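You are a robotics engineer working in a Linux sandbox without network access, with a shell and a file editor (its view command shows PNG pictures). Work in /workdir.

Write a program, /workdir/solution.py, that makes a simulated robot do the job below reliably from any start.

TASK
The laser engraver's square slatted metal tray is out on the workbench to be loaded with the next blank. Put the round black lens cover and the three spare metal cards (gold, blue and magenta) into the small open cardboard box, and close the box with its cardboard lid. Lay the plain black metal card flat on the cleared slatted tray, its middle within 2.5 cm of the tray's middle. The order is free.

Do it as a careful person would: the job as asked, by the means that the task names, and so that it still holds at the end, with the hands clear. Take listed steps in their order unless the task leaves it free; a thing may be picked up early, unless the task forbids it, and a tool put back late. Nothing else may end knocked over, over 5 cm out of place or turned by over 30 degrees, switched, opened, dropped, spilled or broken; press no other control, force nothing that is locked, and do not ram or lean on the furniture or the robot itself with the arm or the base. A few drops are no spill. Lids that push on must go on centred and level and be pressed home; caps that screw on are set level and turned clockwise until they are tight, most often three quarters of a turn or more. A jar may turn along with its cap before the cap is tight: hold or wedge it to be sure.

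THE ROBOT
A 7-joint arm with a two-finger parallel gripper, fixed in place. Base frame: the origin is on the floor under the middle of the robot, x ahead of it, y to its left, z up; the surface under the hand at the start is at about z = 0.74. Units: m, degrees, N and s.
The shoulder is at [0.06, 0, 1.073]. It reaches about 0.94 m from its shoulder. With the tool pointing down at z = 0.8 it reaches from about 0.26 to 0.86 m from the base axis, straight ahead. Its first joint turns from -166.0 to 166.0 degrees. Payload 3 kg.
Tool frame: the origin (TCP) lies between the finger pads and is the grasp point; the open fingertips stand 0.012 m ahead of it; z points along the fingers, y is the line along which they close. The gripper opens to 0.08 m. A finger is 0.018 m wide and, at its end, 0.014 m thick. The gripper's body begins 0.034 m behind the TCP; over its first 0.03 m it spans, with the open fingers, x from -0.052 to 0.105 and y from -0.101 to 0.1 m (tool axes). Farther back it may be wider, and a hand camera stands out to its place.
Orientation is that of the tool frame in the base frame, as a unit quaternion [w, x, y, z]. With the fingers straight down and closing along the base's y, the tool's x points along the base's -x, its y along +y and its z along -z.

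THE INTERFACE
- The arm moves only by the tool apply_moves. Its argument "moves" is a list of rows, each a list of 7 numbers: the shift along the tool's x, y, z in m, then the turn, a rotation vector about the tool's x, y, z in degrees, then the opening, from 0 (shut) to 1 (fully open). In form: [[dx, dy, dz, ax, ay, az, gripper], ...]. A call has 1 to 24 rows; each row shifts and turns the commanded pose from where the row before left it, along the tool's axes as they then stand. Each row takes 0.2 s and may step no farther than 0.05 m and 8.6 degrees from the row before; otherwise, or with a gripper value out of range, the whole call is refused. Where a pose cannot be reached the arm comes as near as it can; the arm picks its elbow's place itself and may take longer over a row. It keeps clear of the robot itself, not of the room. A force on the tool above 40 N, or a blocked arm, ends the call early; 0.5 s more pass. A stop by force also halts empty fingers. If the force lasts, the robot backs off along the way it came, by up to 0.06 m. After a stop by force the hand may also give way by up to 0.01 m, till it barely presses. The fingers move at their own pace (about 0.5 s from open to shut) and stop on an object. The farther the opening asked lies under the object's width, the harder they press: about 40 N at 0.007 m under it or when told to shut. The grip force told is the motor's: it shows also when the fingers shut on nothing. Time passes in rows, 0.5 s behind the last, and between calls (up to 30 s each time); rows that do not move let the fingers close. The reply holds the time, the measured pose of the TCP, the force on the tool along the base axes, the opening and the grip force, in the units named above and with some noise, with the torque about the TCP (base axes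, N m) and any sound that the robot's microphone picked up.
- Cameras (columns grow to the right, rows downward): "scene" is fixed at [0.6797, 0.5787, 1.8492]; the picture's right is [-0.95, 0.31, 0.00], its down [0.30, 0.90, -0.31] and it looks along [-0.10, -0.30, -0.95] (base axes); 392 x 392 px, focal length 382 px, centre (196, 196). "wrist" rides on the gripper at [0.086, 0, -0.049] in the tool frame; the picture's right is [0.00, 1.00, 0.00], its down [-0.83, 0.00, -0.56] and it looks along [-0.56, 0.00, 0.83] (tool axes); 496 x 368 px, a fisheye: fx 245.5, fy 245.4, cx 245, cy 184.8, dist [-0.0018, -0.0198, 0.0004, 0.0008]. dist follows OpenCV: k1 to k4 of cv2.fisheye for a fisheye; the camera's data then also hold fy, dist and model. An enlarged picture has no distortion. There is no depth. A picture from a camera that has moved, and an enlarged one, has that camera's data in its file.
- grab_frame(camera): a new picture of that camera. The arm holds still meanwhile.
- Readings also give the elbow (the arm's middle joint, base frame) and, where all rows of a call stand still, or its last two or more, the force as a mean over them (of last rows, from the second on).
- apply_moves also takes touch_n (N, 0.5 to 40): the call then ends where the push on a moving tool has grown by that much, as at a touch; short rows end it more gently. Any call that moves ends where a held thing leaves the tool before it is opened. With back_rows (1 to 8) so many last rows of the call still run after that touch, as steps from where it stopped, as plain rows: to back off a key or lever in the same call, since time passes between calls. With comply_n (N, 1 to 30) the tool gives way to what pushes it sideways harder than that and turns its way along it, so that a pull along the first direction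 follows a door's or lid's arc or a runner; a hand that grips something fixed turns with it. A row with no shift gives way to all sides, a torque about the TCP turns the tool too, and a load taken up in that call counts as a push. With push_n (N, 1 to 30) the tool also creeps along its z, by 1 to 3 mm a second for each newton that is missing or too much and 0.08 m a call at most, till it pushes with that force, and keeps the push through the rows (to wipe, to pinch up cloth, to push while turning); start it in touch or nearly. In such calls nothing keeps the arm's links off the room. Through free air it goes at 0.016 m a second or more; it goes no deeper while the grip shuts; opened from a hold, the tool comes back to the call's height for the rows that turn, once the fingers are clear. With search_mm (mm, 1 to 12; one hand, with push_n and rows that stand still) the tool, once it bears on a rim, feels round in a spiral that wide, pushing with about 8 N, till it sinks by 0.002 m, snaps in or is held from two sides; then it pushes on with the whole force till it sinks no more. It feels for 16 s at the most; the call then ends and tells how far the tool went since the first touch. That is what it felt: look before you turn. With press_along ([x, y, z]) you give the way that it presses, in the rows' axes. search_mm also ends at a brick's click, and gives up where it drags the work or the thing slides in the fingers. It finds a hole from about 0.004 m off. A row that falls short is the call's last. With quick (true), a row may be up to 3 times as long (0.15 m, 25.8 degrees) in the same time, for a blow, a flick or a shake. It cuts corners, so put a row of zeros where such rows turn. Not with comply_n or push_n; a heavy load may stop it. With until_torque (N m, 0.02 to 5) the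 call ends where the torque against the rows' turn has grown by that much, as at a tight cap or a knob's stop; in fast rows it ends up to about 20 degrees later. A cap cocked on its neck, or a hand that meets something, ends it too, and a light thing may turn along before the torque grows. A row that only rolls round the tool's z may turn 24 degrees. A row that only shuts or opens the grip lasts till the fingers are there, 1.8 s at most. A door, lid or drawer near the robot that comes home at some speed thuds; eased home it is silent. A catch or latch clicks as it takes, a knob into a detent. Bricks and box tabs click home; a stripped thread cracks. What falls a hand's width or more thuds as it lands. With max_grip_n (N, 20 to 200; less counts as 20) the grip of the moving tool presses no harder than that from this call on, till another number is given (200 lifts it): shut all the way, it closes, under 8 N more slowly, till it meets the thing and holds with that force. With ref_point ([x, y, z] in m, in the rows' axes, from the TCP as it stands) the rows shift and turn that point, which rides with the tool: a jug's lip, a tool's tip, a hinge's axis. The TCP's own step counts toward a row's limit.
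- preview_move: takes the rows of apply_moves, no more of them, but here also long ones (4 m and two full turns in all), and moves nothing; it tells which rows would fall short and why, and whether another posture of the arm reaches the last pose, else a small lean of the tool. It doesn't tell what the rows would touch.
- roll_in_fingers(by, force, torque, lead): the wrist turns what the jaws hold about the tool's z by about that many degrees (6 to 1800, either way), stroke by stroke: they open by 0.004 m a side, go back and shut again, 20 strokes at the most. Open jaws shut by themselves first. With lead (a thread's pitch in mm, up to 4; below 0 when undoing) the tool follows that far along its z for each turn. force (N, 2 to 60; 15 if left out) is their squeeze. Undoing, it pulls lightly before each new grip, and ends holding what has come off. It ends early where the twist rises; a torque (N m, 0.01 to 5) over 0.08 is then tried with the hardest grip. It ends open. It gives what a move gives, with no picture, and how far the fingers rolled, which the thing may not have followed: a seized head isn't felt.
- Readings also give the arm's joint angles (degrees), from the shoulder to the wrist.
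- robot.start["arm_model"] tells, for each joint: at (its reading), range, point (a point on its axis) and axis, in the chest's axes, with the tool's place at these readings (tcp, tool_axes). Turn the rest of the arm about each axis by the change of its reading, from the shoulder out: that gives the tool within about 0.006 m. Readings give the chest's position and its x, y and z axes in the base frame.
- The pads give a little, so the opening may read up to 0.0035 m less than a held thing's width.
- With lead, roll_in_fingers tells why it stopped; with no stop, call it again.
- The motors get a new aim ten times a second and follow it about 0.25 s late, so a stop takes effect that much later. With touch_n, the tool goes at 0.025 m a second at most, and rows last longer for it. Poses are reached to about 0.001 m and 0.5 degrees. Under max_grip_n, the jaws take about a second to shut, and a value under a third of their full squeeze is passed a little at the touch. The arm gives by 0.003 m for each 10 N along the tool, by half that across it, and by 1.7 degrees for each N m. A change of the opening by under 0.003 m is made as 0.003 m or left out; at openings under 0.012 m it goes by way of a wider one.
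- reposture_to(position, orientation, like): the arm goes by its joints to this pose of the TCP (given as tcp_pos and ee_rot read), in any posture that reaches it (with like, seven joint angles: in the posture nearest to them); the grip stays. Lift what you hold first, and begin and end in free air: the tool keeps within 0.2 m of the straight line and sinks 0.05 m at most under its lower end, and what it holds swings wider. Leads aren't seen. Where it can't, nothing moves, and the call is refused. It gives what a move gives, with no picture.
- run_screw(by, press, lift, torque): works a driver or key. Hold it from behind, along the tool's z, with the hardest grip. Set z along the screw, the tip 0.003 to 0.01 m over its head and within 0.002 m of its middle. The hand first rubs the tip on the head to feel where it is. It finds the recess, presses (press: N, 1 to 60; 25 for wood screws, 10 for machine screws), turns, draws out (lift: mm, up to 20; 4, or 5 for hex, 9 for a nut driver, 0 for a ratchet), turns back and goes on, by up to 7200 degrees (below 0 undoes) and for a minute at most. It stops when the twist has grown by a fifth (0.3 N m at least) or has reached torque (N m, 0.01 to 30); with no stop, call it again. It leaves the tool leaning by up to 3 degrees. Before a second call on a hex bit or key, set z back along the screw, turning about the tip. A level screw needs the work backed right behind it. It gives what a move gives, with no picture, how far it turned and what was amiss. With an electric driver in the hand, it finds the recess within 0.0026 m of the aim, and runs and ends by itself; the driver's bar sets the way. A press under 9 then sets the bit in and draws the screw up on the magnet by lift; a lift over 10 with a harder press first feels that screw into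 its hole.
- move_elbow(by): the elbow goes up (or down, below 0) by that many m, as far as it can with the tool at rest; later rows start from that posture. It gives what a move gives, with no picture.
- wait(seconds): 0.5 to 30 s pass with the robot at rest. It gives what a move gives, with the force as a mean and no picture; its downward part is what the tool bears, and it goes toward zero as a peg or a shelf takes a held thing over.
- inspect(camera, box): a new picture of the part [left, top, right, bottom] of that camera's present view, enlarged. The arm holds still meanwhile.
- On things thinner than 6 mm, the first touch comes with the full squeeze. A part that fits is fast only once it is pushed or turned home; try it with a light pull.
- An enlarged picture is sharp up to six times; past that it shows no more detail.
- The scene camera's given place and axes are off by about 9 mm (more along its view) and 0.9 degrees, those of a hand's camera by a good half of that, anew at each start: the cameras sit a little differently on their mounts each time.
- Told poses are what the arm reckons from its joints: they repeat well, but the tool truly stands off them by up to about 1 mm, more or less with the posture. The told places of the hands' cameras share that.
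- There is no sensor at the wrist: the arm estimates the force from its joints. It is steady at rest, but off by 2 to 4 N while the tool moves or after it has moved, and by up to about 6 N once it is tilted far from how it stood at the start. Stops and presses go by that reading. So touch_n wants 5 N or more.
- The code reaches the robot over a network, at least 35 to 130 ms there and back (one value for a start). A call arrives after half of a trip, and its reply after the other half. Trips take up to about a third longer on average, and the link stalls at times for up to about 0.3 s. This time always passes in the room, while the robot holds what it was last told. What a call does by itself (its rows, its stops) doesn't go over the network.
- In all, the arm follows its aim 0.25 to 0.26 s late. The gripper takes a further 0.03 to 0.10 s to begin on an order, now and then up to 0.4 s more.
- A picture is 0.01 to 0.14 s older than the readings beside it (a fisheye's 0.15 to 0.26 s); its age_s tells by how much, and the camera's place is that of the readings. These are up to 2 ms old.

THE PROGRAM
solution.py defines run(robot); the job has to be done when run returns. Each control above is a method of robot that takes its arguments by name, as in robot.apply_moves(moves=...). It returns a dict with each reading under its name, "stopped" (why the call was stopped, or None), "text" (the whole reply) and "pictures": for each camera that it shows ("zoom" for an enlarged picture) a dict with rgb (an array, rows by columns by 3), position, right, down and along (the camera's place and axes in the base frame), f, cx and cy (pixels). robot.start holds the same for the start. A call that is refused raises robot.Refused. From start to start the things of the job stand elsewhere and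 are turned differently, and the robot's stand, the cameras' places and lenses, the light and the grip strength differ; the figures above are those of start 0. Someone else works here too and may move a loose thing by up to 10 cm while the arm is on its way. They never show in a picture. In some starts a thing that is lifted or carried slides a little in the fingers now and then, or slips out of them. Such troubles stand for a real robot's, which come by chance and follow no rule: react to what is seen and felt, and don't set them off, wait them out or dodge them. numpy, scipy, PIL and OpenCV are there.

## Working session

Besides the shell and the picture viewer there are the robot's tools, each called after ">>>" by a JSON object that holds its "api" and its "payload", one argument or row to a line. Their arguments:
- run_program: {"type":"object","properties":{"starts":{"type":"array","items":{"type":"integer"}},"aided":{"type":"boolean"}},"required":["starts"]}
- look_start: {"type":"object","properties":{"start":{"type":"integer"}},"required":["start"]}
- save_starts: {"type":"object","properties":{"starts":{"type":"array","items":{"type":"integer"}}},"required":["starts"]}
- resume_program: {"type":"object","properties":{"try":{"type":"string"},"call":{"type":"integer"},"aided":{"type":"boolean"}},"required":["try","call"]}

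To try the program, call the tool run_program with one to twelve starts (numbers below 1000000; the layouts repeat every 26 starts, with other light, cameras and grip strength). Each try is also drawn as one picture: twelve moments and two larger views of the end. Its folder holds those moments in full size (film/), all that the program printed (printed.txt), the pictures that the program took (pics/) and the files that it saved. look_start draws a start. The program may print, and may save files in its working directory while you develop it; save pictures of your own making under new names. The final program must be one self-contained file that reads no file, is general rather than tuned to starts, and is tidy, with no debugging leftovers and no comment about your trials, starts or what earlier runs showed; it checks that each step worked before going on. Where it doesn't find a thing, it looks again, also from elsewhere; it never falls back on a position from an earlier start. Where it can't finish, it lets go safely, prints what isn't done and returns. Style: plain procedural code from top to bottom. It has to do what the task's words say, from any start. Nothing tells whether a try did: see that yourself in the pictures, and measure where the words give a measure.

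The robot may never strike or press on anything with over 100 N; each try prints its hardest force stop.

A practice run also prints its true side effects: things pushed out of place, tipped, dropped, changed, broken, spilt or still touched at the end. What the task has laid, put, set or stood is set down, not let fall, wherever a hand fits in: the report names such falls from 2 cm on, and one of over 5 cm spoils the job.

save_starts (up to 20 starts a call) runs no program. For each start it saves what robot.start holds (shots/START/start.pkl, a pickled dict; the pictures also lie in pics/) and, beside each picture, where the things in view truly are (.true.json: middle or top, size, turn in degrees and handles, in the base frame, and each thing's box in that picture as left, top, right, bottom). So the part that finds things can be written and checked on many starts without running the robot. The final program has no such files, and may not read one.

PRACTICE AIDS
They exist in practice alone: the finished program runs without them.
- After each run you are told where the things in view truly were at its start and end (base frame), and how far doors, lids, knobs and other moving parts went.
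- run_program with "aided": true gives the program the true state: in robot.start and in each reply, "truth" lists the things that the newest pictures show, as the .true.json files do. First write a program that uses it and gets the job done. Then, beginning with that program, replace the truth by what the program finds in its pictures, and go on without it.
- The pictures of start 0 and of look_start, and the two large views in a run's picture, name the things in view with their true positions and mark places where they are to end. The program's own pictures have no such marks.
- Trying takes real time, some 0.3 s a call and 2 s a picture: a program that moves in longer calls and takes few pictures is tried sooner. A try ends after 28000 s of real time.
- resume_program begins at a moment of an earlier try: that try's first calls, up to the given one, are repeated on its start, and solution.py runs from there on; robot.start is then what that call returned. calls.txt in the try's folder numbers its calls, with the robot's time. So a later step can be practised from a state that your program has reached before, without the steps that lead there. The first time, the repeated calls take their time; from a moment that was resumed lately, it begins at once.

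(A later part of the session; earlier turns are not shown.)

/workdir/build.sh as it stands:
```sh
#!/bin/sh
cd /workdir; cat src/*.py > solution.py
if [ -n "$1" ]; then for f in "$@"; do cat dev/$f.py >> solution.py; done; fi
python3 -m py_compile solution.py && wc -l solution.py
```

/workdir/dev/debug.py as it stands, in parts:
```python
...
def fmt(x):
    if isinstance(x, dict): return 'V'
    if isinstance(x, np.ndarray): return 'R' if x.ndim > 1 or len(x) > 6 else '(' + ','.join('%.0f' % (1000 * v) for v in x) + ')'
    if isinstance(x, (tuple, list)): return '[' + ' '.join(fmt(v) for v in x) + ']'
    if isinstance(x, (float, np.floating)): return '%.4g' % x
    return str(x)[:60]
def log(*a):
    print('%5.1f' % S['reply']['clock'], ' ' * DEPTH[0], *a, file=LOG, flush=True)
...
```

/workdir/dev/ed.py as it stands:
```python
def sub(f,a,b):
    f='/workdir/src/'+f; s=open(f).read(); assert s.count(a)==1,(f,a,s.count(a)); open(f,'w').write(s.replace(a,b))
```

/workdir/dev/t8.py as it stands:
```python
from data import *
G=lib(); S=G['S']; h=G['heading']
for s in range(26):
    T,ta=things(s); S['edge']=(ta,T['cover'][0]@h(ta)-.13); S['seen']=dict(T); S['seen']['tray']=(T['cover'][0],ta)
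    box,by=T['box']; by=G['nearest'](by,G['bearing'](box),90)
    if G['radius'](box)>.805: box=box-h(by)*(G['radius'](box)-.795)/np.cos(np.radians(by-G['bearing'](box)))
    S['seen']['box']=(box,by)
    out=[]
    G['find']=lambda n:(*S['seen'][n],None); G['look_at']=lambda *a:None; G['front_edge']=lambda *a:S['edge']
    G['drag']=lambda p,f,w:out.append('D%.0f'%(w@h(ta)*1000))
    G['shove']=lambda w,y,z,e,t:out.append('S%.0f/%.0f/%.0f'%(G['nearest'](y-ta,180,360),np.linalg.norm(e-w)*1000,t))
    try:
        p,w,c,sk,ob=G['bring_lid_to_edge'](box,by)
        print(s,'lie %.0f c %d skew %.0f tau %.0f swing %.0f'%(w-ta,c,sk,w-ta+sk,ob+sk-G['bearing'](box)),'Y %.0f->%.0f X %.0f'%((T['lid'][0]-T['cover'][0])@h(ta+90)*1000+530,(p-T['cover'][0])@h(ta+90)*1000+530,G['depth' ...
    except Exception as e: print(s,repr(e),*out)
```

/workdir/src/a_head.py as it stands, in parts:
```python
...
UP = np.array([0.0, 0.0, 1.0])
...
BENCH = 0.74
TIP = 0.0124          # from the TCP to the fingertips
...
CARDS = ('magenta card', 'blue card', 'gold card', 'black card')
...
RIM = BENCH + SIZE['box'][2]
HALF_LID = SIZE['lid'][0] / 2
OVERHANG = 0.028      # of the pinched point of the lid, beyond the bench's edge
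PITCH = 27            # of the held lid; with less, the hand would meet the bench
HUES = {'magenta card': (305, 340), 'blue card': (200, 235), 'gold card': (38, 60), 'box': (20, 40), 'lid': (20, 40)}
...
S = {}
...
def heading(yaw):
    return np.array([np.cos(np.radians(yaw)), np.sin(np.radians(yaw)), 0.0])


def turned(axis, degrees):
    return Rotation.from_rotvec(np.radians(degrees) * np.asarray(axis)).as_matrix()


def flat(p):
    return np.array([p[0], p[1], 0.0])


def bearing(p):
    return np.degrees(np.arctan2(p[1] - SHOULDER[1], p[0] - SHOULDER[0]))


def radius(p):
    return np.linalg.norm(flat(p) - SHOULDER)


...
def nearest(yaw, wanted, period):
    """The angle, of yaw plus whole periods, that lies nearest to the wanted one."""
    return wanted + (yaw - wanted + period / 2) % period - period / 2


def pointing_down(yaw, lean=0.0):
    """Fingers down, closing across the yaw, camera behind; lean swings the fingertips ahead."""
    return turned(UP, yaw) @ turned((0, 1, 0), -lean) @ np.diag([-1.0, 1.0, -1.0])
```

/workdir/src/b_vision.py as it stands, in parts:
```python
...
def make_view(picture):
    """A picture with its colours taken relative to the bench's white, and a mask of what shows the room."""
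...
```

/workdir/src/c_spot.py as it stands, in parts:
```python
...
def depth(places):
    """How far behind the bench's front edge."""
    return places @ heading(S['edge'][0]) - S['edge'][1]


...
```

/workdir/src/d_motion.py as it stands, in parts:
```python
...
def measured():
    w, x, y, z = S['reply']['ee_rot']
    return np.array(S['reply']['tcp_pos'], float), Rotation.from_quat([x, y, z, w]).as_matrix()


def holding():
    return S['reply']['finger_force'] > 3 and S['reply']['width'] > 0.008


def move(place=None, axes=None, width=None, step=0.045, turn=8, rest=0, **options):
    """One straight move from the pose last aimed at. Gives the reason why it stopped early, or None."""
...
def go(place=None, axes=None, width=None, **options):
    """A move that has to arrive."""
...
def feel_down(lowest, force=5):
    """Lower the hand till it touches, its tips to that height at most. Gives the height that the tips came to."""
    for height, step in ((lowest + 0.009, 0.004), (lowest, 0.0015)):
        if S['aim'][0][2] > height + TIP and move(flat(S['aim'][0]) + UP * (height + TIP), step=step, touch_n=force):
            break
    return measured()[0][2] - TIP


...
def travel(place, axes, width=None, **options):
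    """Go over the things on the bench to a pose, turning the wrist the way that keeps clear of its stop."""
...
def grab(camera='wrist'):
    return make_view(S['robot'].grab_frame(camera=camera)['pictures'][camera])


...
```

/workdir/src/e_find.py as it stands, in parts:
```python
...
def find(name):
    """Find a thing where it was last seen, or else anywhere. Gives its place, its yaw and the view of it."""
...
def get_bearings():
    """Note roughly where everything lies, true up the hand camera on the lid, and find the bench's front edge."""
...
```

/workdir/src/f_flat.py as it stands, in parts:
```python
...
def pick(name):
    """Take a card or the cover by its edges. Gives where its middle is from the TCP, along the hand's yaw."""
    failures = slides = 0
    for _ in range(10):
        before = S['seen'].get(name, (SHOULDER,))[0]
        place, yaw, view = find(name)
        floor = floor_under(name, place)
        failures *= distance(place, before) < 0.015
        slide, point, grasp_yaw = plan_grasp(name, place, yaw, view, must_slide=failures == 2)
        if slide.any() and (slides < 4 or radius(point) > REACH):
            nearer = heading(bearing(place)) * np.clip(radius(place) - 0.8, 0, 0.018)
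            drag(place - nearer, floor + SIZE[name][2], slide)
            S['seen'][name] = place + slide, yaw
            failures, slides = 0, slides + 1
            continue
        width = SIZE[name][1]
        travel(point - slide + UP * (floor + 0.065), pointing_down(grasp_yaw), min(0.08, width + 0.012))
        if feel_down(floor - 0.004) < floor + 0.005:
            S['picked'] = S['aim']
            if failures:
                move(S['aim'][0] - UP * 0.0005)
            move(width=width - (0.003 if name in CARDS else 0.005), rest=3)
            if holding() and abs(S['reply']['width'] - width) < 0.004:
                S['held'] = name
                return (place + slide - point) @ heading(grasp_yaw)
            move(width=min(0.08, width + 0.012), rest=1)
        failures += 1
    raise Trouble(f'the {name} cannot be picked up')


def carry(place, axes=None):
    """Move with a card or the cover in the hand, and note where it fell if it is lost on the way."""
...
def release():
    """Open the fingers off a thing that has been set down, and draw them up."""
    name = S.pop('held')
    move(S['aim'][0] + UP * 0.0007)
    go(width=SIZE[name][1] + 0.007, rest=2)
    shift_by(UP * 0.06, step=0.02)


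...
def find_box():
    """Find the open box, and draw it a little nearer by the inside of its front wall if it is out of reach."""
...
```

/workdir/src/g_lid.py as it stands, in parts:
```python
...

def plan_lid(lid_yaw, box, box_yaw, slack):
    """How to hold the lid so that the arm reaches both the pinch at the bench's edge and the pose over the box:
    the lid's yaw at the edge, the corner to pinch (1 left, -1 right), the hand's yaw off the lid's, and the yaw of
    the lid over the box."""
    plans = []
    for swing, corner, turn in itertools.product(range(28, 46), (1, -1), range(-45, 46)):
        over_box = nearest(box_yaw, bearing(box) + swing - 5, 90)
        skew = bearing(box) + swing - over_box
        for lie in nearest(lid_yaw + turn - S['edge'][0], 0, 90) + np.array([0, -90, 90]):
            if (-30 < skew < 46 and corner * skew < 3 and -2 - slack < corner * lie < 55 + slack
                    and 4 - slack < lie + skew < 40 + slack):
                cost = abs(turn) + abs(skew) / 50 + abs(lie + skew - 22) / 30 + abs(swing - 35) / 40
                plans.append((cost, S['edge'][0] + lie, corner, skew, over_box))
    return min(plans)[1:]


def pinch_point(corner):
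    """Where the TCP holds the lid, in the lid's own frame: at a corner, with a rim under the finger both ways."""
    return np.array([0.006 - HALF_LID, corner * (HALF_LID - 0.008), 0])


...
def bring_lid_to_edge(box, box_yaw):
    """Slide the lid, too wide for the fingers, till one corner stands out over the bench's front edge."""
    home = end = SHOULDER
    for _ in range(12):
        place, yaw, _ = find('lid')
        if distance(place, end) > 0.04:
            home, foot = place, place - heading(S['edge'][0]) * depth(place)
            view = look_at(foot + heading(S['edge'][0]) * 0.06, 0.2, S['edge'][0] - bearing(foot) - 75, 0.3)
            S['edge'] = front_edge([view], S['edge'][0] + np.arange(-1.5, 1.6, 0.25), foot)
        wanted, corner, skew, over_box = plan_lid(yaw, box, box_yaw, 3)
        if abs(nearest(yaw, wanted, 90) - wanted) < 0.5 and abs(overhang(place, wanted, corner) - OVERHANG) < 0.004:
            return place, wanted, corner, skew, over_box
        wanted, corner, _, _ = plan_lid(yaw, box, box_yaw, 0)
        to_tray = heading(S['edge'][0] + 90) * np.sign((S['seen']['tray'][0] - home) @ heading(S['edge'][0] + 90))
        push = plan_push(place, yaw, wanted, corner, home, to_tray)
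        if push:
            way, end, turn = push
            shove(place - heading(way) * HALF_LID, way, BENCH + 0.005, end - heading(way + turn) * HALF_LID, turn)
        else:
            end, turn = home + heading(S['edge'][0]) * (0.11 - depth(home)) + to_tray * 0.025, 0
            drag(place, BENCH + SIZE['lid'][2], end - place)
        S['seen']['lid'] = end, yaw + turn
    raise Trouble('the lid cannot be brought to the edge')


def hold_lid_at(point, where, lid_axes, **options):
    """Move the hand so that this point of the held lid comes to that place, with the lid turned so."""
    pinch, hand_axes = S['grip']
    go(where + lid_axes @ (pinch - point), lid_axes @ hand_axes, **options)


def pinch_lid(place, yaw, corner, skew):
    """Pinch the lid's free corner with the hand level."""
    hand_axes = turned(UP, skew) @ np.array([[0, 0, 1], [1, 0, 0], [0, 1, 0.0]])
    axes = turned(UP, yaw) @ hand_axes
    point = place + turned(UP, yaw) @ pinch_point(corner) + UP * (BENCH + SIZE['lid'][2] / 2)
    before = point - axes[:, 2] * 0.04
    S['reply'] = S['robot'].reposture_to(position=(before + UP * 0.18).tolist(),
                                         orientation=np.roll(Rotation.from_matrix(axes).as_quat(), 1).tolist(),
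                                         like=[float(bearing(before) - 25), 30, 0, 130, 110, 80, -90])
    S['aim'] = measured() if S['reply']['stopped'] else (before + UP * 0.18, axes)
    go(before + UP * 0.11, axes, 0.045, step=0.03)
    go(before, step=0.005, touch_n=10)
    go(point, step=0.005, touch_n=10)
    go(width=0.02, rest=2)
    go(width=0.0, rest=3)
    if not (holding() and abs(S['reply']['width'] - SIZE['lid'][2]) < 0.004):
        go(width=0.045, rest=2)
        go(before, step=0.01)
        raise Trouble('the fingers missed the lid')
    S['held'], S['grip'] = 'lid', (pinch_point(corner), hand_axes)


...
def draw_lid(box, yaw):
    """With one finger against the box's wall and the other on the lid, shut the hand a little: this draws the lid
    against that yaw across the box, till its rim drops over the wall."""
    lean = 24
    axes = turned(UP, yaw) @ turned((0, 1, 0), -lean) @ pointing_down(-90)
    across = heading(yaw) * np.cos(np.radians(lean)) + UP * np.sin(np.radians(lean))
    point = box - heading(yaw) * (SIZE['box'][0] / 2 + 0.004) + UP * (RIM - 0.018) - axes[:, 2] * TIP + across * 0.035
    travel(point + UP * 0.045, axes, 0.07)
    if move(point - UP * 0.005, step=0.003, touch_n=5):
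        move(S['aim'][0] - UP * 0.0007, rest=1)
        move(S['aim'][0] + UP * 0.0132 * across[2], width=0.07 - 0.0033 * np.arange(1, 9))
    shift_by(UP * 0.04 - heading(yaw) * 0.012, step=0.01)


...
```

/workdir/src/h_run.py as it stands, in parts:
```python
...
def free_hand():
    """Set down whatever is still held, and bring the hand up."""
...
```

```bash
cd /workdir && cat > dev/x1.py <<'E'

def _run(robot):
    S.clear()
    S.update(robot=robot, reply=robot.start, width=0.08, mount=np.zeros(6), seen={}, stowed=set(), pulled=np.zeros(3))
    S['aim'] = measured()
    scene = make_view(robot.start['pictures']['scene'])
    S['ahead'] = bearing(scene['position'] + scene['axes'][:, 2] * (BENCH - scene['position'][2]) / scene['axes'][2, 2])
    get_bearings()
    pick('magenta card'); release()
    name = 'magenta card'; W = .054
    for roll in (0, .5, -.5):
      for var in 'ABCDEF':
        try:
            place, yaw, _ = find(name); yaw = nearest(yaw, bearing(place), 180)
            travel(place + UP * (BENCH + .03), turned(heading(yaw), roll) @ pointing_down(yaw), W + .012)
            h = feel_down(BENCH - .004); st = []
            steps = W + .012 - .003 * np.arange(1, 6)
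            press = lambda mm: st.append(move(S['aim'][0] - UP * mm / 1000))
            if var == 'A': st.append(move(width=W - .003, rest=3))
            if var == 'B': st.append(move(width=steps, rest=2))
            if var == 'C': press(1.5); st.append(move(width=steps, rest=2))
            if var == 'D': press(1.5); st.append(move(width=0.0, rest=4, max_grip_n=20))
            if var == 'E': st.append(move(width=steps[:3], rest=1)); press(2); st.append(move(width=steps[3:], rest=2))
            if var == 'F': press(3); st.append(move(width=steps, rest=2))
            w, f = S['reply']['width'], S['reply']['finger_force']; ok = holding(); kept = False
            if ok:
                S['held'] = name; p0 = flat(S['aim'][0])
                try:
                    carry(p0 + UP * .77); go(p0 + UP * .77 + heading(yaw) * .04); go(p0 + UP * .77); kept = holding()
                    feel_down(BENCH - .004)
                except Trouble: pass
                release(); S['seen'][name] = place, yaw
            move(S['aim'][0] + UP * .02); move(width=W + .012, max_grip_n=200)
            log('RES', var, roll, 'h%.4f' % h, 'w%.4f f%.1f' % (w, f), 'ok' if ok else 'MISS', 'kept' if kept else 'lost', 'SPIKE' if any(s and 'limit' in s for s in st) else '')
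        except Trouble as e: log('RES', var, roll, 'ERR', e)
E
./build.sh debug x1
cat > dev/res.py <<'E'
import sys,glob,collections
C=collections.defaultdict(lambda:collections.Counter())
for d in glob.glob('runs/%s_start*'%sys.argv[1]):
    for l in open(d+'/log.txt'):
        if ' RES ' in l:
            w=l.split(); k=(w[2],abs(float(w[3])))
            C[k]['n']+=1; C[k]['miss']+='MISS' in l; C[k]['lost']+=('ok lost' in l); C[k]['spike']+='SPIKE' in l; C[k]['err']+='ERR' in l
for k in sorted(C): print(k,dict(C[k]))
E
```

```text
1029 solution.py
```

>>> {"api": "run_program", "payload": {
  "starts": [1,2,7,12,14,37,22,5],
  "aided": true
}}

```text
start 1: the program ran to its end; ended at 396 s after 286 calls; force stops 3, the hardest at 40 N; side effects: none; picture: runs/025_start1/film.png
truly, at the start (base frame, m): black lens cover middle [0.375, 0.516, 0.759], turned -45.0 degrees; small mailing box middle [0.608, 0.509, 0.757], turned -45.0 degrees; metal card middle [0.12, 0.627, 0.74], turned 30.0 degrees; metal card middle [0.517, 0.301, 0.74], turned 62.0 degrees; metal card middle [0.672, 0.19, 0.74], turned 33.0 degrees; mailing box lid middle [0.73, 0.357, 0.748], turned -74.0 degrees; metal card middle [0.172, 0.767, 0.74], turned -45.0 degrees; slatted laser bed top [0.375, 0.516, 0.755], turned -44.0 degrees; slatted aluminium tray middle [0.375, 0.516, 0.747], turned -45.0 degrees
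truly, at the end (base frame, m): black lens cover middle [0.375, 0.516, 0.759], turned -45.0 degrees; small mailing box middle [0.608, 0.509, 0.757], turned -45.0 degrees; metal card middle [0.12, 0.627, 0.74], turned 30.0 degrees; metal card middle [0.572, 0.265, 0.74], turned 62.0 degrees; metal card middle [0.672, 0.19, 0.74], turned 33.0 degrees; mailing box lid middle [0.73, 0.357, 0.748], turned -74.0 degrees; metal card middle [0.172, 0.767, 0.74], turned -45.0 degrees; slatted laser bed top [0.375, 0.516, 0.755], turned -44.0 degrees; slatted aluminium tray middle [0.375, 0.516, 0.747], turned -45.0 degrees; grey spacer middle [0.497, 0.687, 0.748], turned -45.0 degrees
truly, parts that move: amber laser shield slides from 0 (shut) to 165 (open) mm: 165 at the start, 165 to 165 on the way, 165 at the end

start 2: the program ran to its end; ended at 481 s after 343 calls; force stops 3, the hardest at 40 N; side effects: none; picture: runs/025_start2/film.png
truly, at the start (base frame, m): black lens cover middle [0.268, 0.552, 0.759], turned -45.0 degrees; small mailing box middle [0.631, 0.52, 0.757], turned 48.0 degrees; metal card middle [0.004, 0.843, 0.74], turned -122.0 degrees; metal card middle [0.311, 0.403, 0.74], turned -127.0 degrees; metal card middle [0.455, 0.369, 0.74], turned -10.0 degrees; mailing box lid middle [0.556, 0.241, 0.748], turned -72.0 degrees; metal card middle [0.303, 0.688, 0.74], turned -45.0 degrees; slatted laser bed top [0.268, 0.552, 0.755], turned -44.0 degrees; slatted aluminium tray middle [0.268, 0.552, 0.747], turned -45.0 degrees; grey spacer middle [0.391, 0.722, 0.748], turned -45.0 degrees
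truly, at the end (base frame, m): black lens cover middle [0.268, 0.552, 0.759], turned -45.0 degrees; small mailing box middle [0.631, 0.52, 0.757], turned 48.0 degrees; metal card middle [0.004, 0.843, 0.74], turned -122.0 degrees; metal card middle [0.302, 0.392, 0.74], turned -126.0 degrees; metal card middle [0.455, 0.369, 0.74], turned -10.0 degrees; mailing box lid middle [0.556, 0.241, 0.748], turned -72.0 degrees; metal card middle [0.303, 0.688, 0.74], turned -45.0 degrees; slatted laser bed top [0.268, 0.552, 0.755], turned -44.0 degrees; slatted aluminium tray middle [0.268, 0.552, 0.747], turned -45.0 degrees; grey spacer middle [0.391, 0.722, 0.748], turned -45.0 degrees; grey spacer middle [0.433, 0.764, 0.748], turned -45.0 degrees

start 7: the program ran to its end; ended at 380 s after 306 calls; force stops 3, the hardest at 40 N; side effects: none; picture: runs/025_start7/film.png
truly, at the start (base frame, m): black lens cover middle [0.587, -0.304, 0.759], turned -135.0 degrees; small mailing box middle [0.576, -0.579, 0.757], turned -67.0 degrees; metal card middle [0.929, -0.017, 0.74], turned 112.0 degrees; metal card middle [0.426, -0.412, 0.74], turned -167.0 degrees; metal card middle [0.252, -0.614, 0.74], turned 170.0 degrees; mailing box lid middle [0.385, -0.704, 0.748], turned -113.0 degrees; metal card middle [0.807, -0.19, 0.74], turned -135.0 degrees; slatted laser bed top [0.587, -0.304, 0.755], turned -134.0 degrees; slatted aluminium tray middle [0.587, -0.304, 0.747], turned -135.0 degrees
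truly, at the end (base frame, m): black lens cover middle [0.587, -0.304, 0.759], turned -135.0 degrees; small mailing box middle [0.576, -0.579, 0.757], turned -67.0 degrees; metal card middle [0.929, -0.017, 0.74], turned 112.0 degrees; metal card middle [0.44, -0.46, 0.74], turned -166.0 degrees; metal card middle [0.252, -0.614, 0.74], turned 170.0 degrees; mailing box lid middle [0.385, -0.704, 0.748], turned -113.0 degrees; metal card middle [0.807, -0.19, 0.74], turned -135.0 degrees; slatted laser bed top [0.587, -0.304, 0.755], turned -134.0 degrees; slatted aluminium tray middle [0.587, -0.304, 0.747], turned -135.0 degrees; grey spacer middle [0.757, -0.427, 0.748], turned -135.0 degrees; grey spacer middle [0.799, -0.469, 0.748], turned -135.0 degrees
truly, parts that move: amber laser shield slides from 0 (shut) to 165 (open) mm: 165 at the start, 165 to 165 on the way, 165 at the end

start 12: the program ran to its end; ended at 375 s after 303 calls; force stops 0; side effects: none; picture: runs/025_start12/film.png
truly, at the start (base frame, m): black lens cover middle [0.63, 0.15, 0.759], turned -90.0 degrees; small mailing box middle [0.866, -0.083, 0.757], turned 83.0 degrees; metal card middle [0.552, 0.633, 0.74], turned 119.0 degrees; metal card middle [0.708, 0.029, 0.74], turned 122.0 degrees; metal card middle [0.59, -0.266, 0.74], turned -73.0 degrees; mailing box lid middle [0.633, -0.123, 0.748], turned 89.0 degrees; metal card middle [0.676, 0.349, 0.74], turned -90.0 degrees; slatted laser bed top [0.63, 0.15, 0.755], turned -89.0 degrees; slatted aluminium tray middle [0.63, 0.15, 0.747], turned -90.0 degrees
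truly, at the end (base frame, m): black lens cover middle [0.63, 0.15, 0.759], turned -90.0 degrees; small mailing box middle [0.866, -0.083, 0.757], turned 83.0 degrees; metal card middle [0.552, 0.633, 0.74], turned 119.0 degrees; metal card middle [0.857, 0.105, 0.74], turned 122.0 degrees; metal card middle [0.59, -0.266, 0.74], turned -73.0 degrees; mailing box lid middle [0.633, -0.123, 0.748], turned 89.0 degrees; metal card middle [0.676, 0.349, 0.74], turned -90.0 degrees; slatted laser bed top [0.63, 0.15, 0.755], turned -89.0 degrees; grey spacer middle [0.838, 0.184, 0.748], turned -90.0 degrees; grey spacer middle [0.897, 0.184, 0.748], turned -90.0 degrees; slatted aluminium tray middle [0.63, 0.15, 0.747], turned -90.0 degrees; aluminium arm stand middle [1.096, 0.33, 0.78], turned -90.0 degrees; laser engraver middle [1.135, -0.143, 0.92], turned -90.0 degrees
truly, parts that move: amber laser shield slides from 0 (shut) to 165 (open) mm: 165 at the start, 165 to 165 on the way, 165 at the end

start 14: the program ran to its end; ended at 468 s after 327 calls; force stops 1, the hardest at 40 N; side effects: none; picture: runs/025_start14/film.png
truly, at the start (base frame, m): black lens cover middle [0.339, 0.552, 0.759], turned -45.0 degrees; small mailing box middle [0.63, 0.557, 0.757], turned 24.0 degrees; metal card middle [0.038, 0.851, 0.74], turned 101.0 degrees; metal card middle [0.468, 0.413, 0.74], turned 42.0 degrees; metal card middle [0.54, 0.28, 0.74], turned 121.0 degrees; mailing box lid middle [0.715, 0.279, 0.748], turned -49.0 degrees; metal card middle [0.203, 0.704, 0.74], turned -45.0 degrees; slatted laser bed top [0.339, 0.552, 0.755], turned -44.0 degrees; slatted aluminium tray middle [0.339, 0.552, 0.747], turned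 -45.0 degrees
truly, at the end (base frame, m): black lens cover middle [0.339, 0.552, 0.759], turned -45.0 degrees; small mailing box middle [0.63, 0.557, 0.757], turned 24.0 degrees; metal card middle [0.038, 0.851, 0.74], turned 101.0 degrees; metal card middle [0.464, 0.408, 0.74], turned 42.0 degrees; metal card middle [0.54, 0.28, 0.74], turned 121.0 degrees; mailing box lid middle [0.715, 0.279, 0.748], turned -49.0 degrees; metal card middle [0.203, 0.704, 0.74], turned -45.0 degrees; slatted laser bed top [0.339, 0.552, 0.755], turned -44.0 degrees; slatted aluminium tray middle [0.339, 0.552, 0.747], turned -45.0 degrees; grey spacer middle [0.462, 0.722, 0.748], turned -45.0 degrees; grey spacer middle [0.504, 0.764, 0.748], turned -45.0 degrees
truly, parts that move: amber laser shield slides from 0 (shut) to 165 (open) mm: 165 at the start, 165 to 165 on the way, 165 at the end

start 37: the program ran to its end; ended at 377 s after 308 calls; force stops 5, the hardest at 40 N; side effects: none; picture: runs/025_start37/film.png
truly, at the start (base frame, m): black lens cover middle [0.269, 0.481, 0.759], turned -45.0 degrees; small mailing box middle [0.642, 0.502, 0.757], turned -45.0 degrees; metal card middle [0.076, 0.662, 0.74], turned -119.0 degrees; metal card middle [0.327, 0.334, 0.74], turned -70.0 degrees; metal card middle [0.41, 0.29, 0.74], turned -72.0 degrees; mailing box lid middle [0.584, 0.235, 0.748], turned 45.0 degrees; metal card middle [0.18, 0.719, 0.74], turned -45.0 degrees; slatted laser bed top [0.269, 0.481, 0.755], turned -44.0 degrees; slatted aluminium tray middle [0.269, 0.481, 0.747], turned -45.0 degrees
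truly, at the end (base frame, m): black lens cover middle [0.269, 0.481, 0.759], turned -45.0 degrees; small mailing box middle [0.642, 0.502, 0.757], turned -45.0 degrees; metal card middle [0.076, 0.662, 0.74], turned -119.0 degrees; metal card middle [0.341, 0.302, 0.74], turned -68.0 degrees; metal card middle [0.418, 0.277, 0.74], turned -62.0 degrees; mailing box lid middle [0.584, 0.235, 0.748], turned 45.0 degrees; metal card middle [0.18, 0.719, 0.74], turned -45.0 degrees; slatted laser bed top [0.269, 0.481, 0.755], turned -44.0 degrees; slatted aluminium tray middle [0.269, 0.481, 0.747], turned -45.0 degrees; grey spacer middle [0.391, 0.651, 0.748], turned -45.0 degrees; grey spacer middle [0.433, 0.693, 0.748], turned -45.0 degrees
truly, parts that move: amber laser shield slides from 0 (shut) to 165 (open) mm: 165 at the start, 165 to 165 on the way, 165 at the end

start 22: the program ran to its end; ended at 418 s after 324 calls; force stops 2, the hardest at 40 N; side effects: none; picture: runs/025_start22/film.png
truly, at the start (base frame, m): black lens cover middle [0.304, 0.516, 0.759], turned -45.0 degrees; small mailing box middle [0.561, 0.512, 0.757], turned -150.0 degrees; metal card middle [0.18, 0.785, 0.74], turned 146.0 degrees; metal card middle [0.395, 0.405, 0.74], turned -72.0 degrees; metal card middle [0.474, 0.367, 0.74], turned -30.0 degrees; mailing box lid middle [0.601, 0.228, 0.748], turned 103.0 degrees; metal card middle [0.187, 0.596, 0.74], turned -45.0 degrees; slatted laser bed top [0.304, 0.516, 0.755], turned -44.0 degrees
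truly, at the end (base frame, m): black lens cover middle [0.304, 0.516, 0.759], turned -45.0 degrees; small mailing box middle [0.561, 0.512, 0.757], turned -150.0 degrees; metal card middle [0.18, 0.785, 0.74], turned 146.0 degrees; metal card middle [0.398, 0.412, 0.74], turned -74.0 degrees; metal card middle [0.474, 0.367, 0.74], turned -30.0 degrees; mailing box lid middle [0.601, 0.228, 0.748], turned 103.0 degrees; metal card middle [0.187, 0.596, 0.74], turned -45.0 degrees; slatted laser bed top [0.304, 0.516, 0.755], turned -44.0 degrees; slatted aluminium tray middle [0.304, 0.516, 0.747], turned -45.0 degrees; grey spacer middle [0.427, 0.687, 0.748], turned -45.0 degrees; grey spacer middle [0.469, 0.728, 0.748], turned -45.0 degrees
truly, parts that move: amber laser shield slides from 0 (shut) to 165 (open) mm: 165 at the start, 165 to 165 on the way, 165 at the end

start 5: the program ran to its end; ended at 379 s after 313 calls; force stops 2, the hardest at 40 N; side effects: none; picture: runs/025_start5/film.png
truly, at the start (base frame, m): black lens cover middle [0.63, 0.15, 0.759], turned -90.0 degrees; small mailing box middle [0.809, -0.109, 0.757], turned 137.0 degrees; metal card middle [0.721, 0.557, 0.74], turned 33.0 degrees; metal card middle [0.556, 0.008, 0.74], turned -68.0 degrees; metal card middle [0.602, -0.102, 0.74], turned -163.0 degrees; mailing box lid middle [0.595, -0.242, 0.748], turned -96.0 degrees; metal card middle [0.543, 0.344, 0.74], turned -90.0 degrees; slatted laser bed top [0.63, 0.15, 0.755], turned -89.0 degrees; slatted aluminium tray middle [0.63, 0.15, 0.747], turned -90.0 degrees
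truly, at the end (base frame, m): black lens cover middle [0.63, 0.15, 0.759], turned -90.0 degrees; small mailing box middle [0.809, -0.109, 0.757], turned 137.0 degrees; metal card middle [0.721, 0.557, 0.74], turned 33.0 degrees; metal card middle [0.638, 0.014, 0.74], turned -68.0 degrees; metal card middle [0.602, -0.102, 0.74], turned -163.0 degrees; mailing box lid middle [0.595, -0.242, 0.748], turned -96.0 degrees; metal card middle [0.543, 0.344, 0.74], turned -90.0 degrees; slatted laser bed top [0.63, 0.15, 0.755], turned -89.0 degrees; slatted aluminium tray middle [0.63, 0.15, 0.747], turned -90.0 degrees; grey spacer middle [0.838, 0.183, 0.748], turned -90.0 degrees; grey spacer middle [0.897, 0.183, 0.748], turned -90.0 degrees
```

```bash
cd /workdir && python3 dev/res.py 025
```

```text
('A', 0.0) {'n': 8, 'miss': 1, 'lost': 0, 'spike': 0, 'err': 0}
('A', 0.5) {'n': 16, 'miss': 10, 'lost': 1, 'spike': 0, 'err': 0}
('B', 0.0) {'n': 8, 'miss': 1, 'lost': 1, 'spike': 0, 'err': 0}
('B', 0.5) {'n': 16, 'miss': 11, 'lost': 3, 'spike': 0, 'err': 0}
('C', 0.0) {'n': 8, 'miss': 2, 'lost': 1, 'spike': 2, 'err': 0}
('C', 0.5) {'n': 16, 'miss': 4, 'lost': 1, 'spike': 0, 'err': 0}
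('D', 0.0) {'n': 8, 'miss': 3, 'lost': 0, 'spike': 2, 'err': 0}
('D', 0.5) {'n': 16, 'miss': 6, 'lost': 0, 'spike': 1, 'err': 0}
('E', 0.0) {'n': 8, 'miss': 1, 'lost': 0, 'spike': 1, 'err': 0}
('E', 0.5) {'n': 16, 'miss': 1, 'lost': 1, 'spike': 0, 'err': 0}
('F', 0.0) {'n': 8, 'miss': 5, 'lost': 0, 'spike': 5, 'err': 0}
('F', 0.5) {'n': 16, 'miss': 6, 'lost': 2, 'spike': 5, 'err': 0}
```

```bash
cd /workdir && for s in 1 2 7 12 14 37 22 5; do echo "== $s"; grep -B1 "RES.*\(SPIKE\|ok lost\)\|RES E.*MISS" runs/025_start$s/log.txt | grep "RES\|STOP" | cut -c1-75; done; grep -h "STOP.*limit" runs/025_start*/log.txt | cut -c8-32 | sort | uniq -c
```

```text
== 1
106.4  STOP stopped in row 2: the held thing left the tool; the commanded p
111.8  RES C 0 h0.7404 w0.0532 f11.4 ok lost 
123.1  STOP stopped in row 1: the force on the tool passed its limit at 40 
125.4  RES D 0 h0.7405 w0.0602 f0.2 MISS lost SPIKE
164.3  STOP stopped in row 2: the force on the tool passed its limit at 40 
166.1  RES F 0 h0.7405 w0.0634 f0.1 MISS lost SPIKE
263.6  STOP stopped in row 1: the held thing left the tool; the commanded p
268.8  RES E 0.5 h0.7406 w0.0532 f11.7 ok lost 
282.7  STOP stopped in row 3: the force on the tool passed its limit at 40 
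284.5  RES F 0.5 h0.7408 w0.0596 f0.1 MISS lost SPIKE
390.7  STOP stopped in row 1: the held thing left the tool; the commanded p
395.7  RES F -0.5 h0.7405 w0.0532 f13.4 ok lost 
== 2
106.8  STOP stopped in row 4: the force on the tool passed its limit at 40 
108.6  RES C 0 h0.7400 w0.0538 f1.4 MISS lost SPIKE
175.1  STOP stopped in row 5: the force on the tool passed its limit at 40 
177.4  RES F 0 h0.7399 w0.0540 f0.4 MISS lost SPIKE
== 7
108.4  STOP stopped in row 4: the force on the tool passed its limit at 40 
110.5  RES C 0 h0.7399 w0.0539 f0.1 MISS lost SPIKE
121.2  STOP stopped in row 1: the force on the tool passed its limit at 40 
123.0  RES D 0 h0.7401 w0.0608 f0.0 MISS lost SPIKE
330.2  STOP stopped in row 1: the force on the tool passed its limit at 40 
332.5  RES D -0.5 h0.7402 w0.0557 f0.1 MISS lost SPIKE
== 12
 67.3  STOP stopped in row 2: the held thing left the tool; the commanded p
 72.6  RES B 0 h0.7398 w0.0534 f12.8 ok lost 
190.0  STOP stopped in row 1: the held thing left the tool; the commanded p
195.0  RES B 0.5 h0.7400 w0.0534 f12.3 ok lost 
277.4  STOP stopped in row 1: the held thing left the tool; the commanded p
282.3  RES F 0.5 h0.7398 w0.0531 f13.7 ok lost 
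299.9  RES A -0.5 h0.7396 w0.0531 f14.8 ok lost 
318.4  RES B -0.5 h0.7399 w0.0531 f15.1 ok lost 
361.6  RES E -0.5 h0.7434 w0.0516 f0.0 MISS lost 
== 14
189.5  STOP stopped in row 3: the force on the tool passed its limit at 40 
191.8  RES F 0 h0.7399 w0.0572 f0.1 MISS lost SPIKE
== 37
163.0  STOP stopped in row 2: the force on the tool passed its limit at 40 
165.2  RES F 0 h0.7398 w0.0631 f0.1 MISS lost SPIKE
190.1  STOP stopped in row 1: the held thing left the tool; the commanded p
195.3  RES B 0.5 h0.7403 w0.0534 f11.7 ok lost 
274.3  STOP stopped in row 4: the force on the tool passed its limit at 40 
276.5  RES F 0.5 h0.7400 w0.0564 f0.1 MISS lost SPIKE
374.9  STOP stopped in row 3: the force on the tool passed its limit at 40 
377.2  RES F -0.5 h0.7401 w0.0602 f0.0 MISS lost SPIKE
== 22
140.6  STOP stopped in row 1: the force on the tool passed its limit at 40 
142.9  RES E 0 h0.7398 w0.0537 f0.1 MISS lost SPIKE
154.8  STOP stopped in row 3: the force on the tool passed its limit at 40 
157.2  RES F 0 h0.7398 w0.0571 f0.1 MISS lost SPIKE
341.0  STOP stopped in row 1: the held thing left the tool; the commanded p
346.3  RES C -0.5 h0.7397 w0.0536 f6.2 ok lost 
== 5
271.4  STOP stopped in row 3: the force on the tool passed its limit at 40 
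273.7  RES F 0.5 h0.7397 w0.0575 f0.1 MISS lost SPIKE
377.1  STOP stopped in row 3: the force on the tool passed its limit at 40 
379.2  RES F -0.5 h0.7399 w0.0570 f0.0 MISS lost SPIKE
      1  STOP stopped in row 6: t
      2  STOP stopped in row 7: t
      4 STOP stopped in row 1: th
      2 STOP stopped in row 2: th
      6 STOP stopped in row 3: th
      3 STOP stopped in row 4: th
      1 STOP stopped in row 5: th
```

```bash
cd /workdir && python3 - <<'E'
import sys; sys.path.insert(0,'dev')
from ed import sub
sub('f_flat.py',"""            if failures:
                move(S['aim'][0] - UP * 0.0005)
            move(width=width - (0.003 if name in CARDS else 0.005), rest=3)
""","""            if name in CARDS:
                move(width=width + np.array([0.009, 0.006, 0.003]), rest=1)
                move(S['aim'][0] - UP * 0.002)
            move(width=width - np.array([0, SQUEEZE if name in CARDS else 0.005]), rest=3)
""")
sub('a_head.py',"PITCH = 27 ","SQUEEZE = 0.003       # how far under a card's width the fingers are told to shut: a light grip\nPITCH = 27 ")
sub('g_lid.py',"def plan_lid(lid_yaw, box, box_yaw, slack):","def plan_lid(place, lid_yaw, box, box_yaw, slack):")
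sub('g_lid.py',"""                cost = abs(turn) + abs(skew) / 50 + abs(lie + skew - 22) / 30 + abs(swing - 35) / 40
                plans.append((cost, S['edge'][0] + lie, corner, skew, over_box))
""","""                yaw = S['edge'][0] + lie
                point = place + turned(UP, yaw) @ pinch_point(corner)
                wrist = point - heading(S['edge'][0]) * (depth(point) + OVERHANG) - heading(yaw + skew) * 0.245
                cramped = max(0, S['wrist room'] - 0.003 * slack - radius(wrist))
                cost = abs(turn) + 3000 * cramped + abs(skew) / 50 + abs(lie + skew - 22) / 30 + abs(swing - 35) / 40
                plans.append((cost, yaw, corner, skew, over_box))
""")
sub('g_lid.py',"plan_lid(yaw, box, box_yaw, 3)","plan_lid(place, yaw, box, box_yaw, 3)")
sub('g_lid.py',"plan_lid(yaw, box, box_yaw, 0)","plan_lid(place, yaw, box, box_yaw, 0)")
sub('g_lid.py',"before = point - axes[:, 2] * 0.04","before = point - axes[:, 2] * 0.035")
sub('g_lid.py',"""    go(before + UP * 0.11, axes, 0.045, step=0.03)
""","""    S['wrist room'] += 0.025
    go(before + UP * 0.11, axes, 0.045, step=0.03)
""")
sub('g_lid.py',"""    go(point, step=0.005, touch_n=10)
""","""    S['wrist room'] -= 0.025
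    go(point, step=0.005, touch_n=10)
""")
sub('g_lid.py',"    lean = 24\n","    lean, opening = 28, 0.078\n")
sub('g_lid.py',"UP * (RIM - 0.018) - axes[:, 2] * TIP + across * 0.035","UP * (RIM - 0.024) - axes[:, 2] * TIP + across * opening / 2")
sub('g_lid.py',"travel(point + UP * 0.045, axes, 0.07)","travel(point + UP * 0.05, axes, opening)")
sub('g_lid.py',"width=0.07 - 0.0033","width=opening - 0.0033")
sub('g_lid.py',"move(point - UP * 0.005, step=0.003, touch_n=5)","move(point - UP * 0.006, step=0.003, touch_n=5)")
sub('h_run.py',"""    S['aim'] = measured()
    scene""","""    S['aim'], S['wrist room'] = measured(), 0.265
    scene""")
E
sed -i "s/^G=lib(); S=G\['S'\];/G=lib(); S=G['S']; S['wrist room']=.265;/" dev/t8.py; python3 dev/t8.py
cat > dev/x1.py <<'E'

def _run(robot):
    global SQUEEZE
    S.clear()
    S.update(robot=robot, reply=robot.start, width=0.08, mount=np.zeros(6), seen={}, stowed=set(), pulled=np.zeros(3))
    S['aim'] = measured(); S['wrist room'] = .265
    scene = make_view(robot.start['pictures']['scene'])
    S['ahead'] = bearing(scene['position'] + scene['axes'][:, 2] * (BENCH - scene['position'][2]) / scene['axes'][2, 2])
    get_bearings()
    name = 'magenta card'; home = S['seen'][name][0]
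    for rep in range(4):
      for SQUEEZE in (.003, .005, .008):
        try:
            pick(name); f = S['reply']['finger_force']; t0 = S['reply']['clock']; ax = S['aim'][1]
            try:
                carry(flat(S['aim'][0]) + UP * .785)
                for k in range(6): carry(home + UP * .785 + heading(S['edge'][0]) * .015 * (-1) ** k)
                feel_down(BENCH - .004); release(); log('RES', SQUEEZE, 0, f, 'ok kept')
            except Trouble: log('RES', SQUEEZE, 0, f, 'ok lost', '%.1f' % (S['reply']['clock'] - t0)); free_hand()
        except Trouble as e: log('RES', SQUEEZE, 0, 'ERR', e)
    box, box_yaw, _ = find_box()
    place, yaw, corner, skew, over_box = bring_lid_to_edge(box, box_yaw)
    pinch_lid(place, yaw, corner, skew)
    nose = np.array([HALF_LID, 0, -.008]); start = place + heading(yaw) * HALF_LID
    def rel():
        T = [t for t in robot.grab_frame(camera='scene')['truth'] + robot.grab_frame(camera='wrist')['truth'] if 'box lid' in t['name']]
        p, A = measured(); L = A @ S['grip'][1].T
        if T: log('REL', fmt((T[0]['centre'] - p) @ L + S['grip'][0]), T[0]['yaw'], T[0]['tilt'], S['reply']['width'], S['reply']['finger_force'])
    hold_lid_at(nose, start + UP * (BENCH + .012), turned(UP, yaw), step=.006); rel()
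    for k in range(7):
        for j in (1, 0, 1, 0):
            hold_lid_at(nose, start + UP * (BENCH + .03 + .02 * j) + heading(yaw) * .04 * j, turned(UP, yaw) @ turned((0, 1, 0), PITCH), step=.008, turn=3)
        rel(); grab()
E
./build.sh debug x1
```

```text
0 lie 1 c -1 skew 21 tau 22 swing 29 Y 165->172 X 36 D-86 S206/82/-25
1 lie -29 c -1 skew 33 tau 4 swing 35 Y 167->219 X 60 D-159 S151/57/0
2 lie -27 c -1 skew 36 tau 9 swing 42 Y 106->134 X 59 S153/61/0
3 lie 0 c -1 skew 8 tau 8 swing 35 Y 104->129 X 37 D-144 S180/73/0
4 lie -33 c -1 skew 44 tau 11 swing 35 Y 100->157 X 61 D-100 S147/58/0
5 lie 19 c 1 skew -10 tau 9 swing 45 Y 138->163 X 55 S174/49/17 S11/11/4 S105/38/0 S285/14/5
6 lie -28 c -1 skew 45 tau 17 swing 34 Y 145->191 X 60 S152/97/0
7 lie 31 c 1 skew -26 tau 5 swing 45 Y 104->105 X 61 D-160 S202/56/9
8 lie -11 c -1 skew 23 tau 12 swing 35 Y 170->202 X 49 S169/167/0
9 lie 24 c 1 skew -0 tau 24 swing 29 Y 90->130 X 58 S114/76/0 S204/73/0
10 lie 30 c 1 skew -26 tau 4 swing 45 Y 84->84 X 61 D-125 S204/56/6
11 lie 0 c -1 skew 24 tau 24 swing 28 Y 133->133 X 38 S180/141/0
12 lie -1 c -1 skew 29 tau 28 swing 28 Y 257->259 X 39 S179/94/0
13 lie 18 c 1 skew -14 tau 4 swing 45 Y 114->132 X 54 S179/56/19 S108/27/0
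14 lie 54 c 1 skew -30 tau 24 swing 40 Y 71->115 X 62 D-93 S176/55/-19 S67/38/-13 S234/28/0
15 lie -17 c -1 skew 26 tau 9 swing 35 Y 93->151 X 57 S163/199/0
16 lie 27 c 1 skew -22 tau 5 swing 45 Y 130->143 X 59 D-140 S180/57/20 S290/19/6 S116/14/1
17 lie 1 c -1 skew 21 tau 22 swing 33 Y 93->91 X 36 S184/37/-3
18 lie 27 c 1 skew -25 tau 2 swing 45 Y 80->89 X 59 D-87 S187/59/20
19 lie -4 c -1 skew 14 tau 10 swing 35 Y 104->133 X 42 D-159 S176/68/0
20 lie 1 c -1 skew 31 tau 32 swing 28 Y 138->159 X 36 D-64 S185/74/-4
21 lie 48 c 1 skew -5 tau 43 swing 31 Y 124->174 X 63 S152/89/-14
22 lie -32 c -1 skew 46 tau 14 swing 30 Y 116->164 X 61 S148/89/0
23 lie -3 c -1 skew 40 tau 37 swing 28 Y 145->173 X 41 D-96 S177/69/0
24 lie -32 c -1 skew 45 tau 13 swing 35 Y 97->165 X 61 S148/130/0
25 lie -11 c -1 skew 33 tau 22 swing 34 Y 87->96 X 48 S169/43/0
1035 solution.py
```

>>> {"api": "run_program", "payload": {
  "starts": [12,11,16,5],
  "aided": true
}}

```text
start 12: the program ran to its end; ended at 493 s after 373 calls; force stops 2, the hardest at 40 N; side effects: box lid is still touched; picture: runs/026_start12/film.png
truly, at the start (base frame, m): black lens cover middle [0.63, 0.15, 0.759], turned -90.0 degrees; small mailing box middle [0.866, -0.083, 0.757], turned 83.0 degrees; metal card middle [0.552, 0.633, 0.74], turned 119.0 degrees; metal card middle [0.708, 0.029, 0.74], turned 122.0 degrees; metal card middle [0.59, -0.266, 0.74], turned -73.0 degrees; mailing box lid middle [0.633, -0.123, 0.748], turned 89.0 degrees; metal card middle [0.676, 0.349, 0.74], turned -90.0 degrees; slatted laser bed top [0.63, 0.15, 0.755], turned -89.0 degrees; slatted aluminium tray middle [0.63, 0.15, 0.747], turned -90.0 degrees
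truly, at the end (base frame, m): black lens cover middle [0.63, 0.15, 0.759], turned -90.0 degrees; small mailing box middle [0.85, -0.081, 0.757], turned 83.0 degrees; metal card middle [0.552, 0.633, 0.74], turned 119.0 degrees; metal card middle [0.703, 0.026, 0.74], turned 122.0 degrees; metal card middle [0.59, -0.266, 0.74], turned -73.0 degrees; mailing box lid middle [0.55, -0.123, 0.81], turned 89.0 degrees; metal card middle [0.676, 0.349, 0.74], turned -90.0 degrees; slatted laser bed top [0.63, 0.15, 0.755], turned -89.0 degrees; slatted aluminium tray middle [0.63, 0.15, 0.747], turned -90.0 degrees
truly, parts that move: amber laser shield slides from 0 (shut) to 165 (open) mm: 165 at the start, 165 to 165 on the way, 165 at the end

start 11: the program crashed; ended at 471 s after 331 calls; force stops 8, the hardest at 40 N; side effects: none; picture: runs/026_start11/film.png
truly, at the start (base frame, m): black lens cover middle [0.269, 0.481, 0.759], turned -45.0 degrees; small mailing box middle [0.642, 0.502, 0.757], turned -45.0 degrees; metal card middle [0.076, 0.662, 0.74], turned -119.0 degrees; metal card middle [0.327, 0.334, 0.74], turned -70.0 degrees; metal card middle [0.41, 0.29, 0.74], turned -72.0 degrees; mailing box lid middle [0.584, 0.235, 0.748], turned 45.0 degrees; metal card middle [0.18, 0.719, 0.74], turned -45.0 degrees; slatted laser bed top [0.269, 0.481, 0.755], turned -44.0 degrees; slatted aluminium tray middle [0.269, 0.481, 0.747], turned -45.0 degrees
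truly, at the end (base frame, m): black lens cover middle [0.269, 0.481, 0.759], turned -45.0 degrees; small mailing box middle [0.642, 0.502, 0.757], turned -45.0 degrees; metal card middle [0.076, 0.662, 0.74], turned -119.0 degrees; metal card middle [0.324, 0.332, 0.74], turned -70.0 degrees; metal card middle [0.41, 0.29, 0.74], turned -72.0 degrees; mailing box lid middle [0.584, 0.235, 0.748], turned 45.0 degrees; metal card middle [0.18, 0.719, 0.74], turned -45.0 degrees; slatted laser bed top [0.269, 0.481, 0.755], turned -44.0 degrees; amber laser shield middle [0.811, 0.563, 1.06], slid to 0.165 (shut 0.0, open 0.165); grey spacer middle [0.392, 0.651, 0.748], turned -45.0 degrees; grey spacer middle [0.433, 0.693, 0.748], turned -45.0 degrees; slatted aluminium tray middle [0.269, 0.481, 0.747], turned -45.0 degrees; laser engraver middle [0.833, 0.63, 0.92], turned -45.0 degrees
truly, parts that move: amber laser shield slides from 0 (shut) to 165 (open) mm: 165 at the start, 165 to 165 on the way, 165 at the end
Traceback (most recent call last):
  File "solution.py", line 999, in run
    try: _run(robot)
         ~~~~^^^^^^^
  File "solution.py", line 1023, in _run
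    box, box_yaw, _ = find_box()
                      ~~~~~~~~^^
  File "solution.py", line 646, in find_box
    place, yaw, view = find('box')
                       ~~~~^^^^^^^
  File "solution.py", line 490, in find
    view = confirm(name, S['seen'][name][0]) if name in S['seen'] else None
           ~~~~~~~^^^^^^^^^^^^^^^^^^^^^^^^^^
  File "solution.py", line 976, in confirm
    r = _confirm(name, guess)
  File "solution.py", line 467, in confirm
    view = look_at(guess, turn=turn)
  File "solution.py", line 424, in look_at
    travel(SHOULDER + offset + UP * (BENCH + height), pointing_down(yaw), rest=2)
    ~~~~~~^^^^^^^^^^^^^^^^^^^^^^^^^^^^^^^^^^^^^^^^^^^^^^^^^^^^^^^^^^^^^^^^^^^^^^^
  File "solution.py", line 412, in travel
    go(place, axes, width, **options)
    ~~^^^^^^^^^^^^^^^^^^^^^^^^^^^^^^^
  File "solution.py", line 378, in go
    raise Trouble('the arm cannot reach a pose')
<run_path>.Trouble: the arm cannot reach a pose

start 16: the program ran to its end; ended at 529 s after 381 calls; force stops 2, the hardest at 40 N; side effects: card blue on the floor; mailer was pushed out of place; box lid is still touched; picture: runs/026_start16/film.png
truly, at the start (base frame, m): black lens cover middle [0.375, 0.587, 0.759], turned -45.0 degrees; small mailing box middle [0.679, 0.58, 0.757], turned -68.0 degrees; metal card middle [0.131, 0.706, 0.74], turned 25.0 degrees; metal card middle [0.475, 0.385, 0.74], turned 121.0 degrees; metal card middle [0.569, 0.335, 0.74], turned -40.0 degrees; mailing box lid middle [0.742, 0.389, 0.748], turned -45.0 degrees; metal card middle [0.295, 0.83, 0.74], turned -45.0 degrees; slatted laser bed top [0.375, 0.587, 0.755], turned -44.0 degrees
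truly, at the end (base frame, m): black lens cover middle [0.375, 0.587, 0.759], turned -45.0 degrees; small mailing box middle [0.626, 0.558, 0.757], turned -68.0 degrees; metal card middle [0.131, 0.706, 0.74], turned 25.0 degrees; metal card middle [0.481, 0.4, 0.74], turned 120.0 degrees; mailing box lid middle [0.611, 0.264, 0.809], turned -18.0 degrees; metal card middle [0.295, 0.83, 0.74], turned -45.0 degrees; slatted laser bed top [0.375, 0.587, 0.755], turned -44.0 degrees; slatted aluminium tray middle [0.375, 0.587, 0.747], turned -45.0 degrees
truly, parts that move: amber laser shield slides from 0 (shut) to 165 (open) mm: 165 at the start, 165 to 165 on the way, 165 at the end

start 5: the program ran to its end; ended at 555 s after 415 calls; force stops 2, the hardest at 40 N; side effects: box lid is still touched; picture: runs/026_start5/film.png
truly, at the start (base frame, m): black lens cover middle [0.63, 0.15, 0.759], turned -90.0 degrees; small mailing box middle [0.809, -0.109, 0.757], turned 137.0 degrees; metal card middle [0.721, 0.557, 0.74], turned 33.0 degrees; metal card middle [0.556, 0.008, 0.74], turned -68.0 degrees; metal card middle [0.602, -0.102, 0.74], turned -163.0 degrees; mailing box lid middle [0.595, -0.242, 0.748], turned -96.0 degrees; metal card middle [0.543, 0.344, 0.74], turned -90.0 degrees; slatted laser bed top [0.63, 0.15, 0.755], turned -89.0 degrees; slatted aluminium tray middle [0.63, 0.15, 0.747], turned -90.0 degrees
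truly, at the end (base frame, m): black lens cover middle [0.63, 0.15, 0.759], turned -90.0 degrees; small mailing box middle [0.809, -0.109, 0.757], turned 137.0 degrees; metal card middle [0.721, 0.557, 0.74], turned 33.0 degrees; metal card middle [0.548, 0.012, 0.74], turned -68.0 degrees; metal card middle [0.595, -0.071, 0.74], turned -167.0 degrees; mailing box lid middle [0.568, -0.212, 0.81], turned -71.0 degrees; metal card middle [0.543, 0.344, 0.74], turned -90.0 degrees; slatted laser bed top [0.63, 0.15, 0.755], turned -89.0 degrees; slatted aluminium tray middle [0.63, 0.15, 0.747], turned -90.0 degrees
truly, parts that move: amber laser shield slides from 0 (shut) to 165 (open) mm: 165 at the start, 165 to 165 on the way, 165 at the end
```

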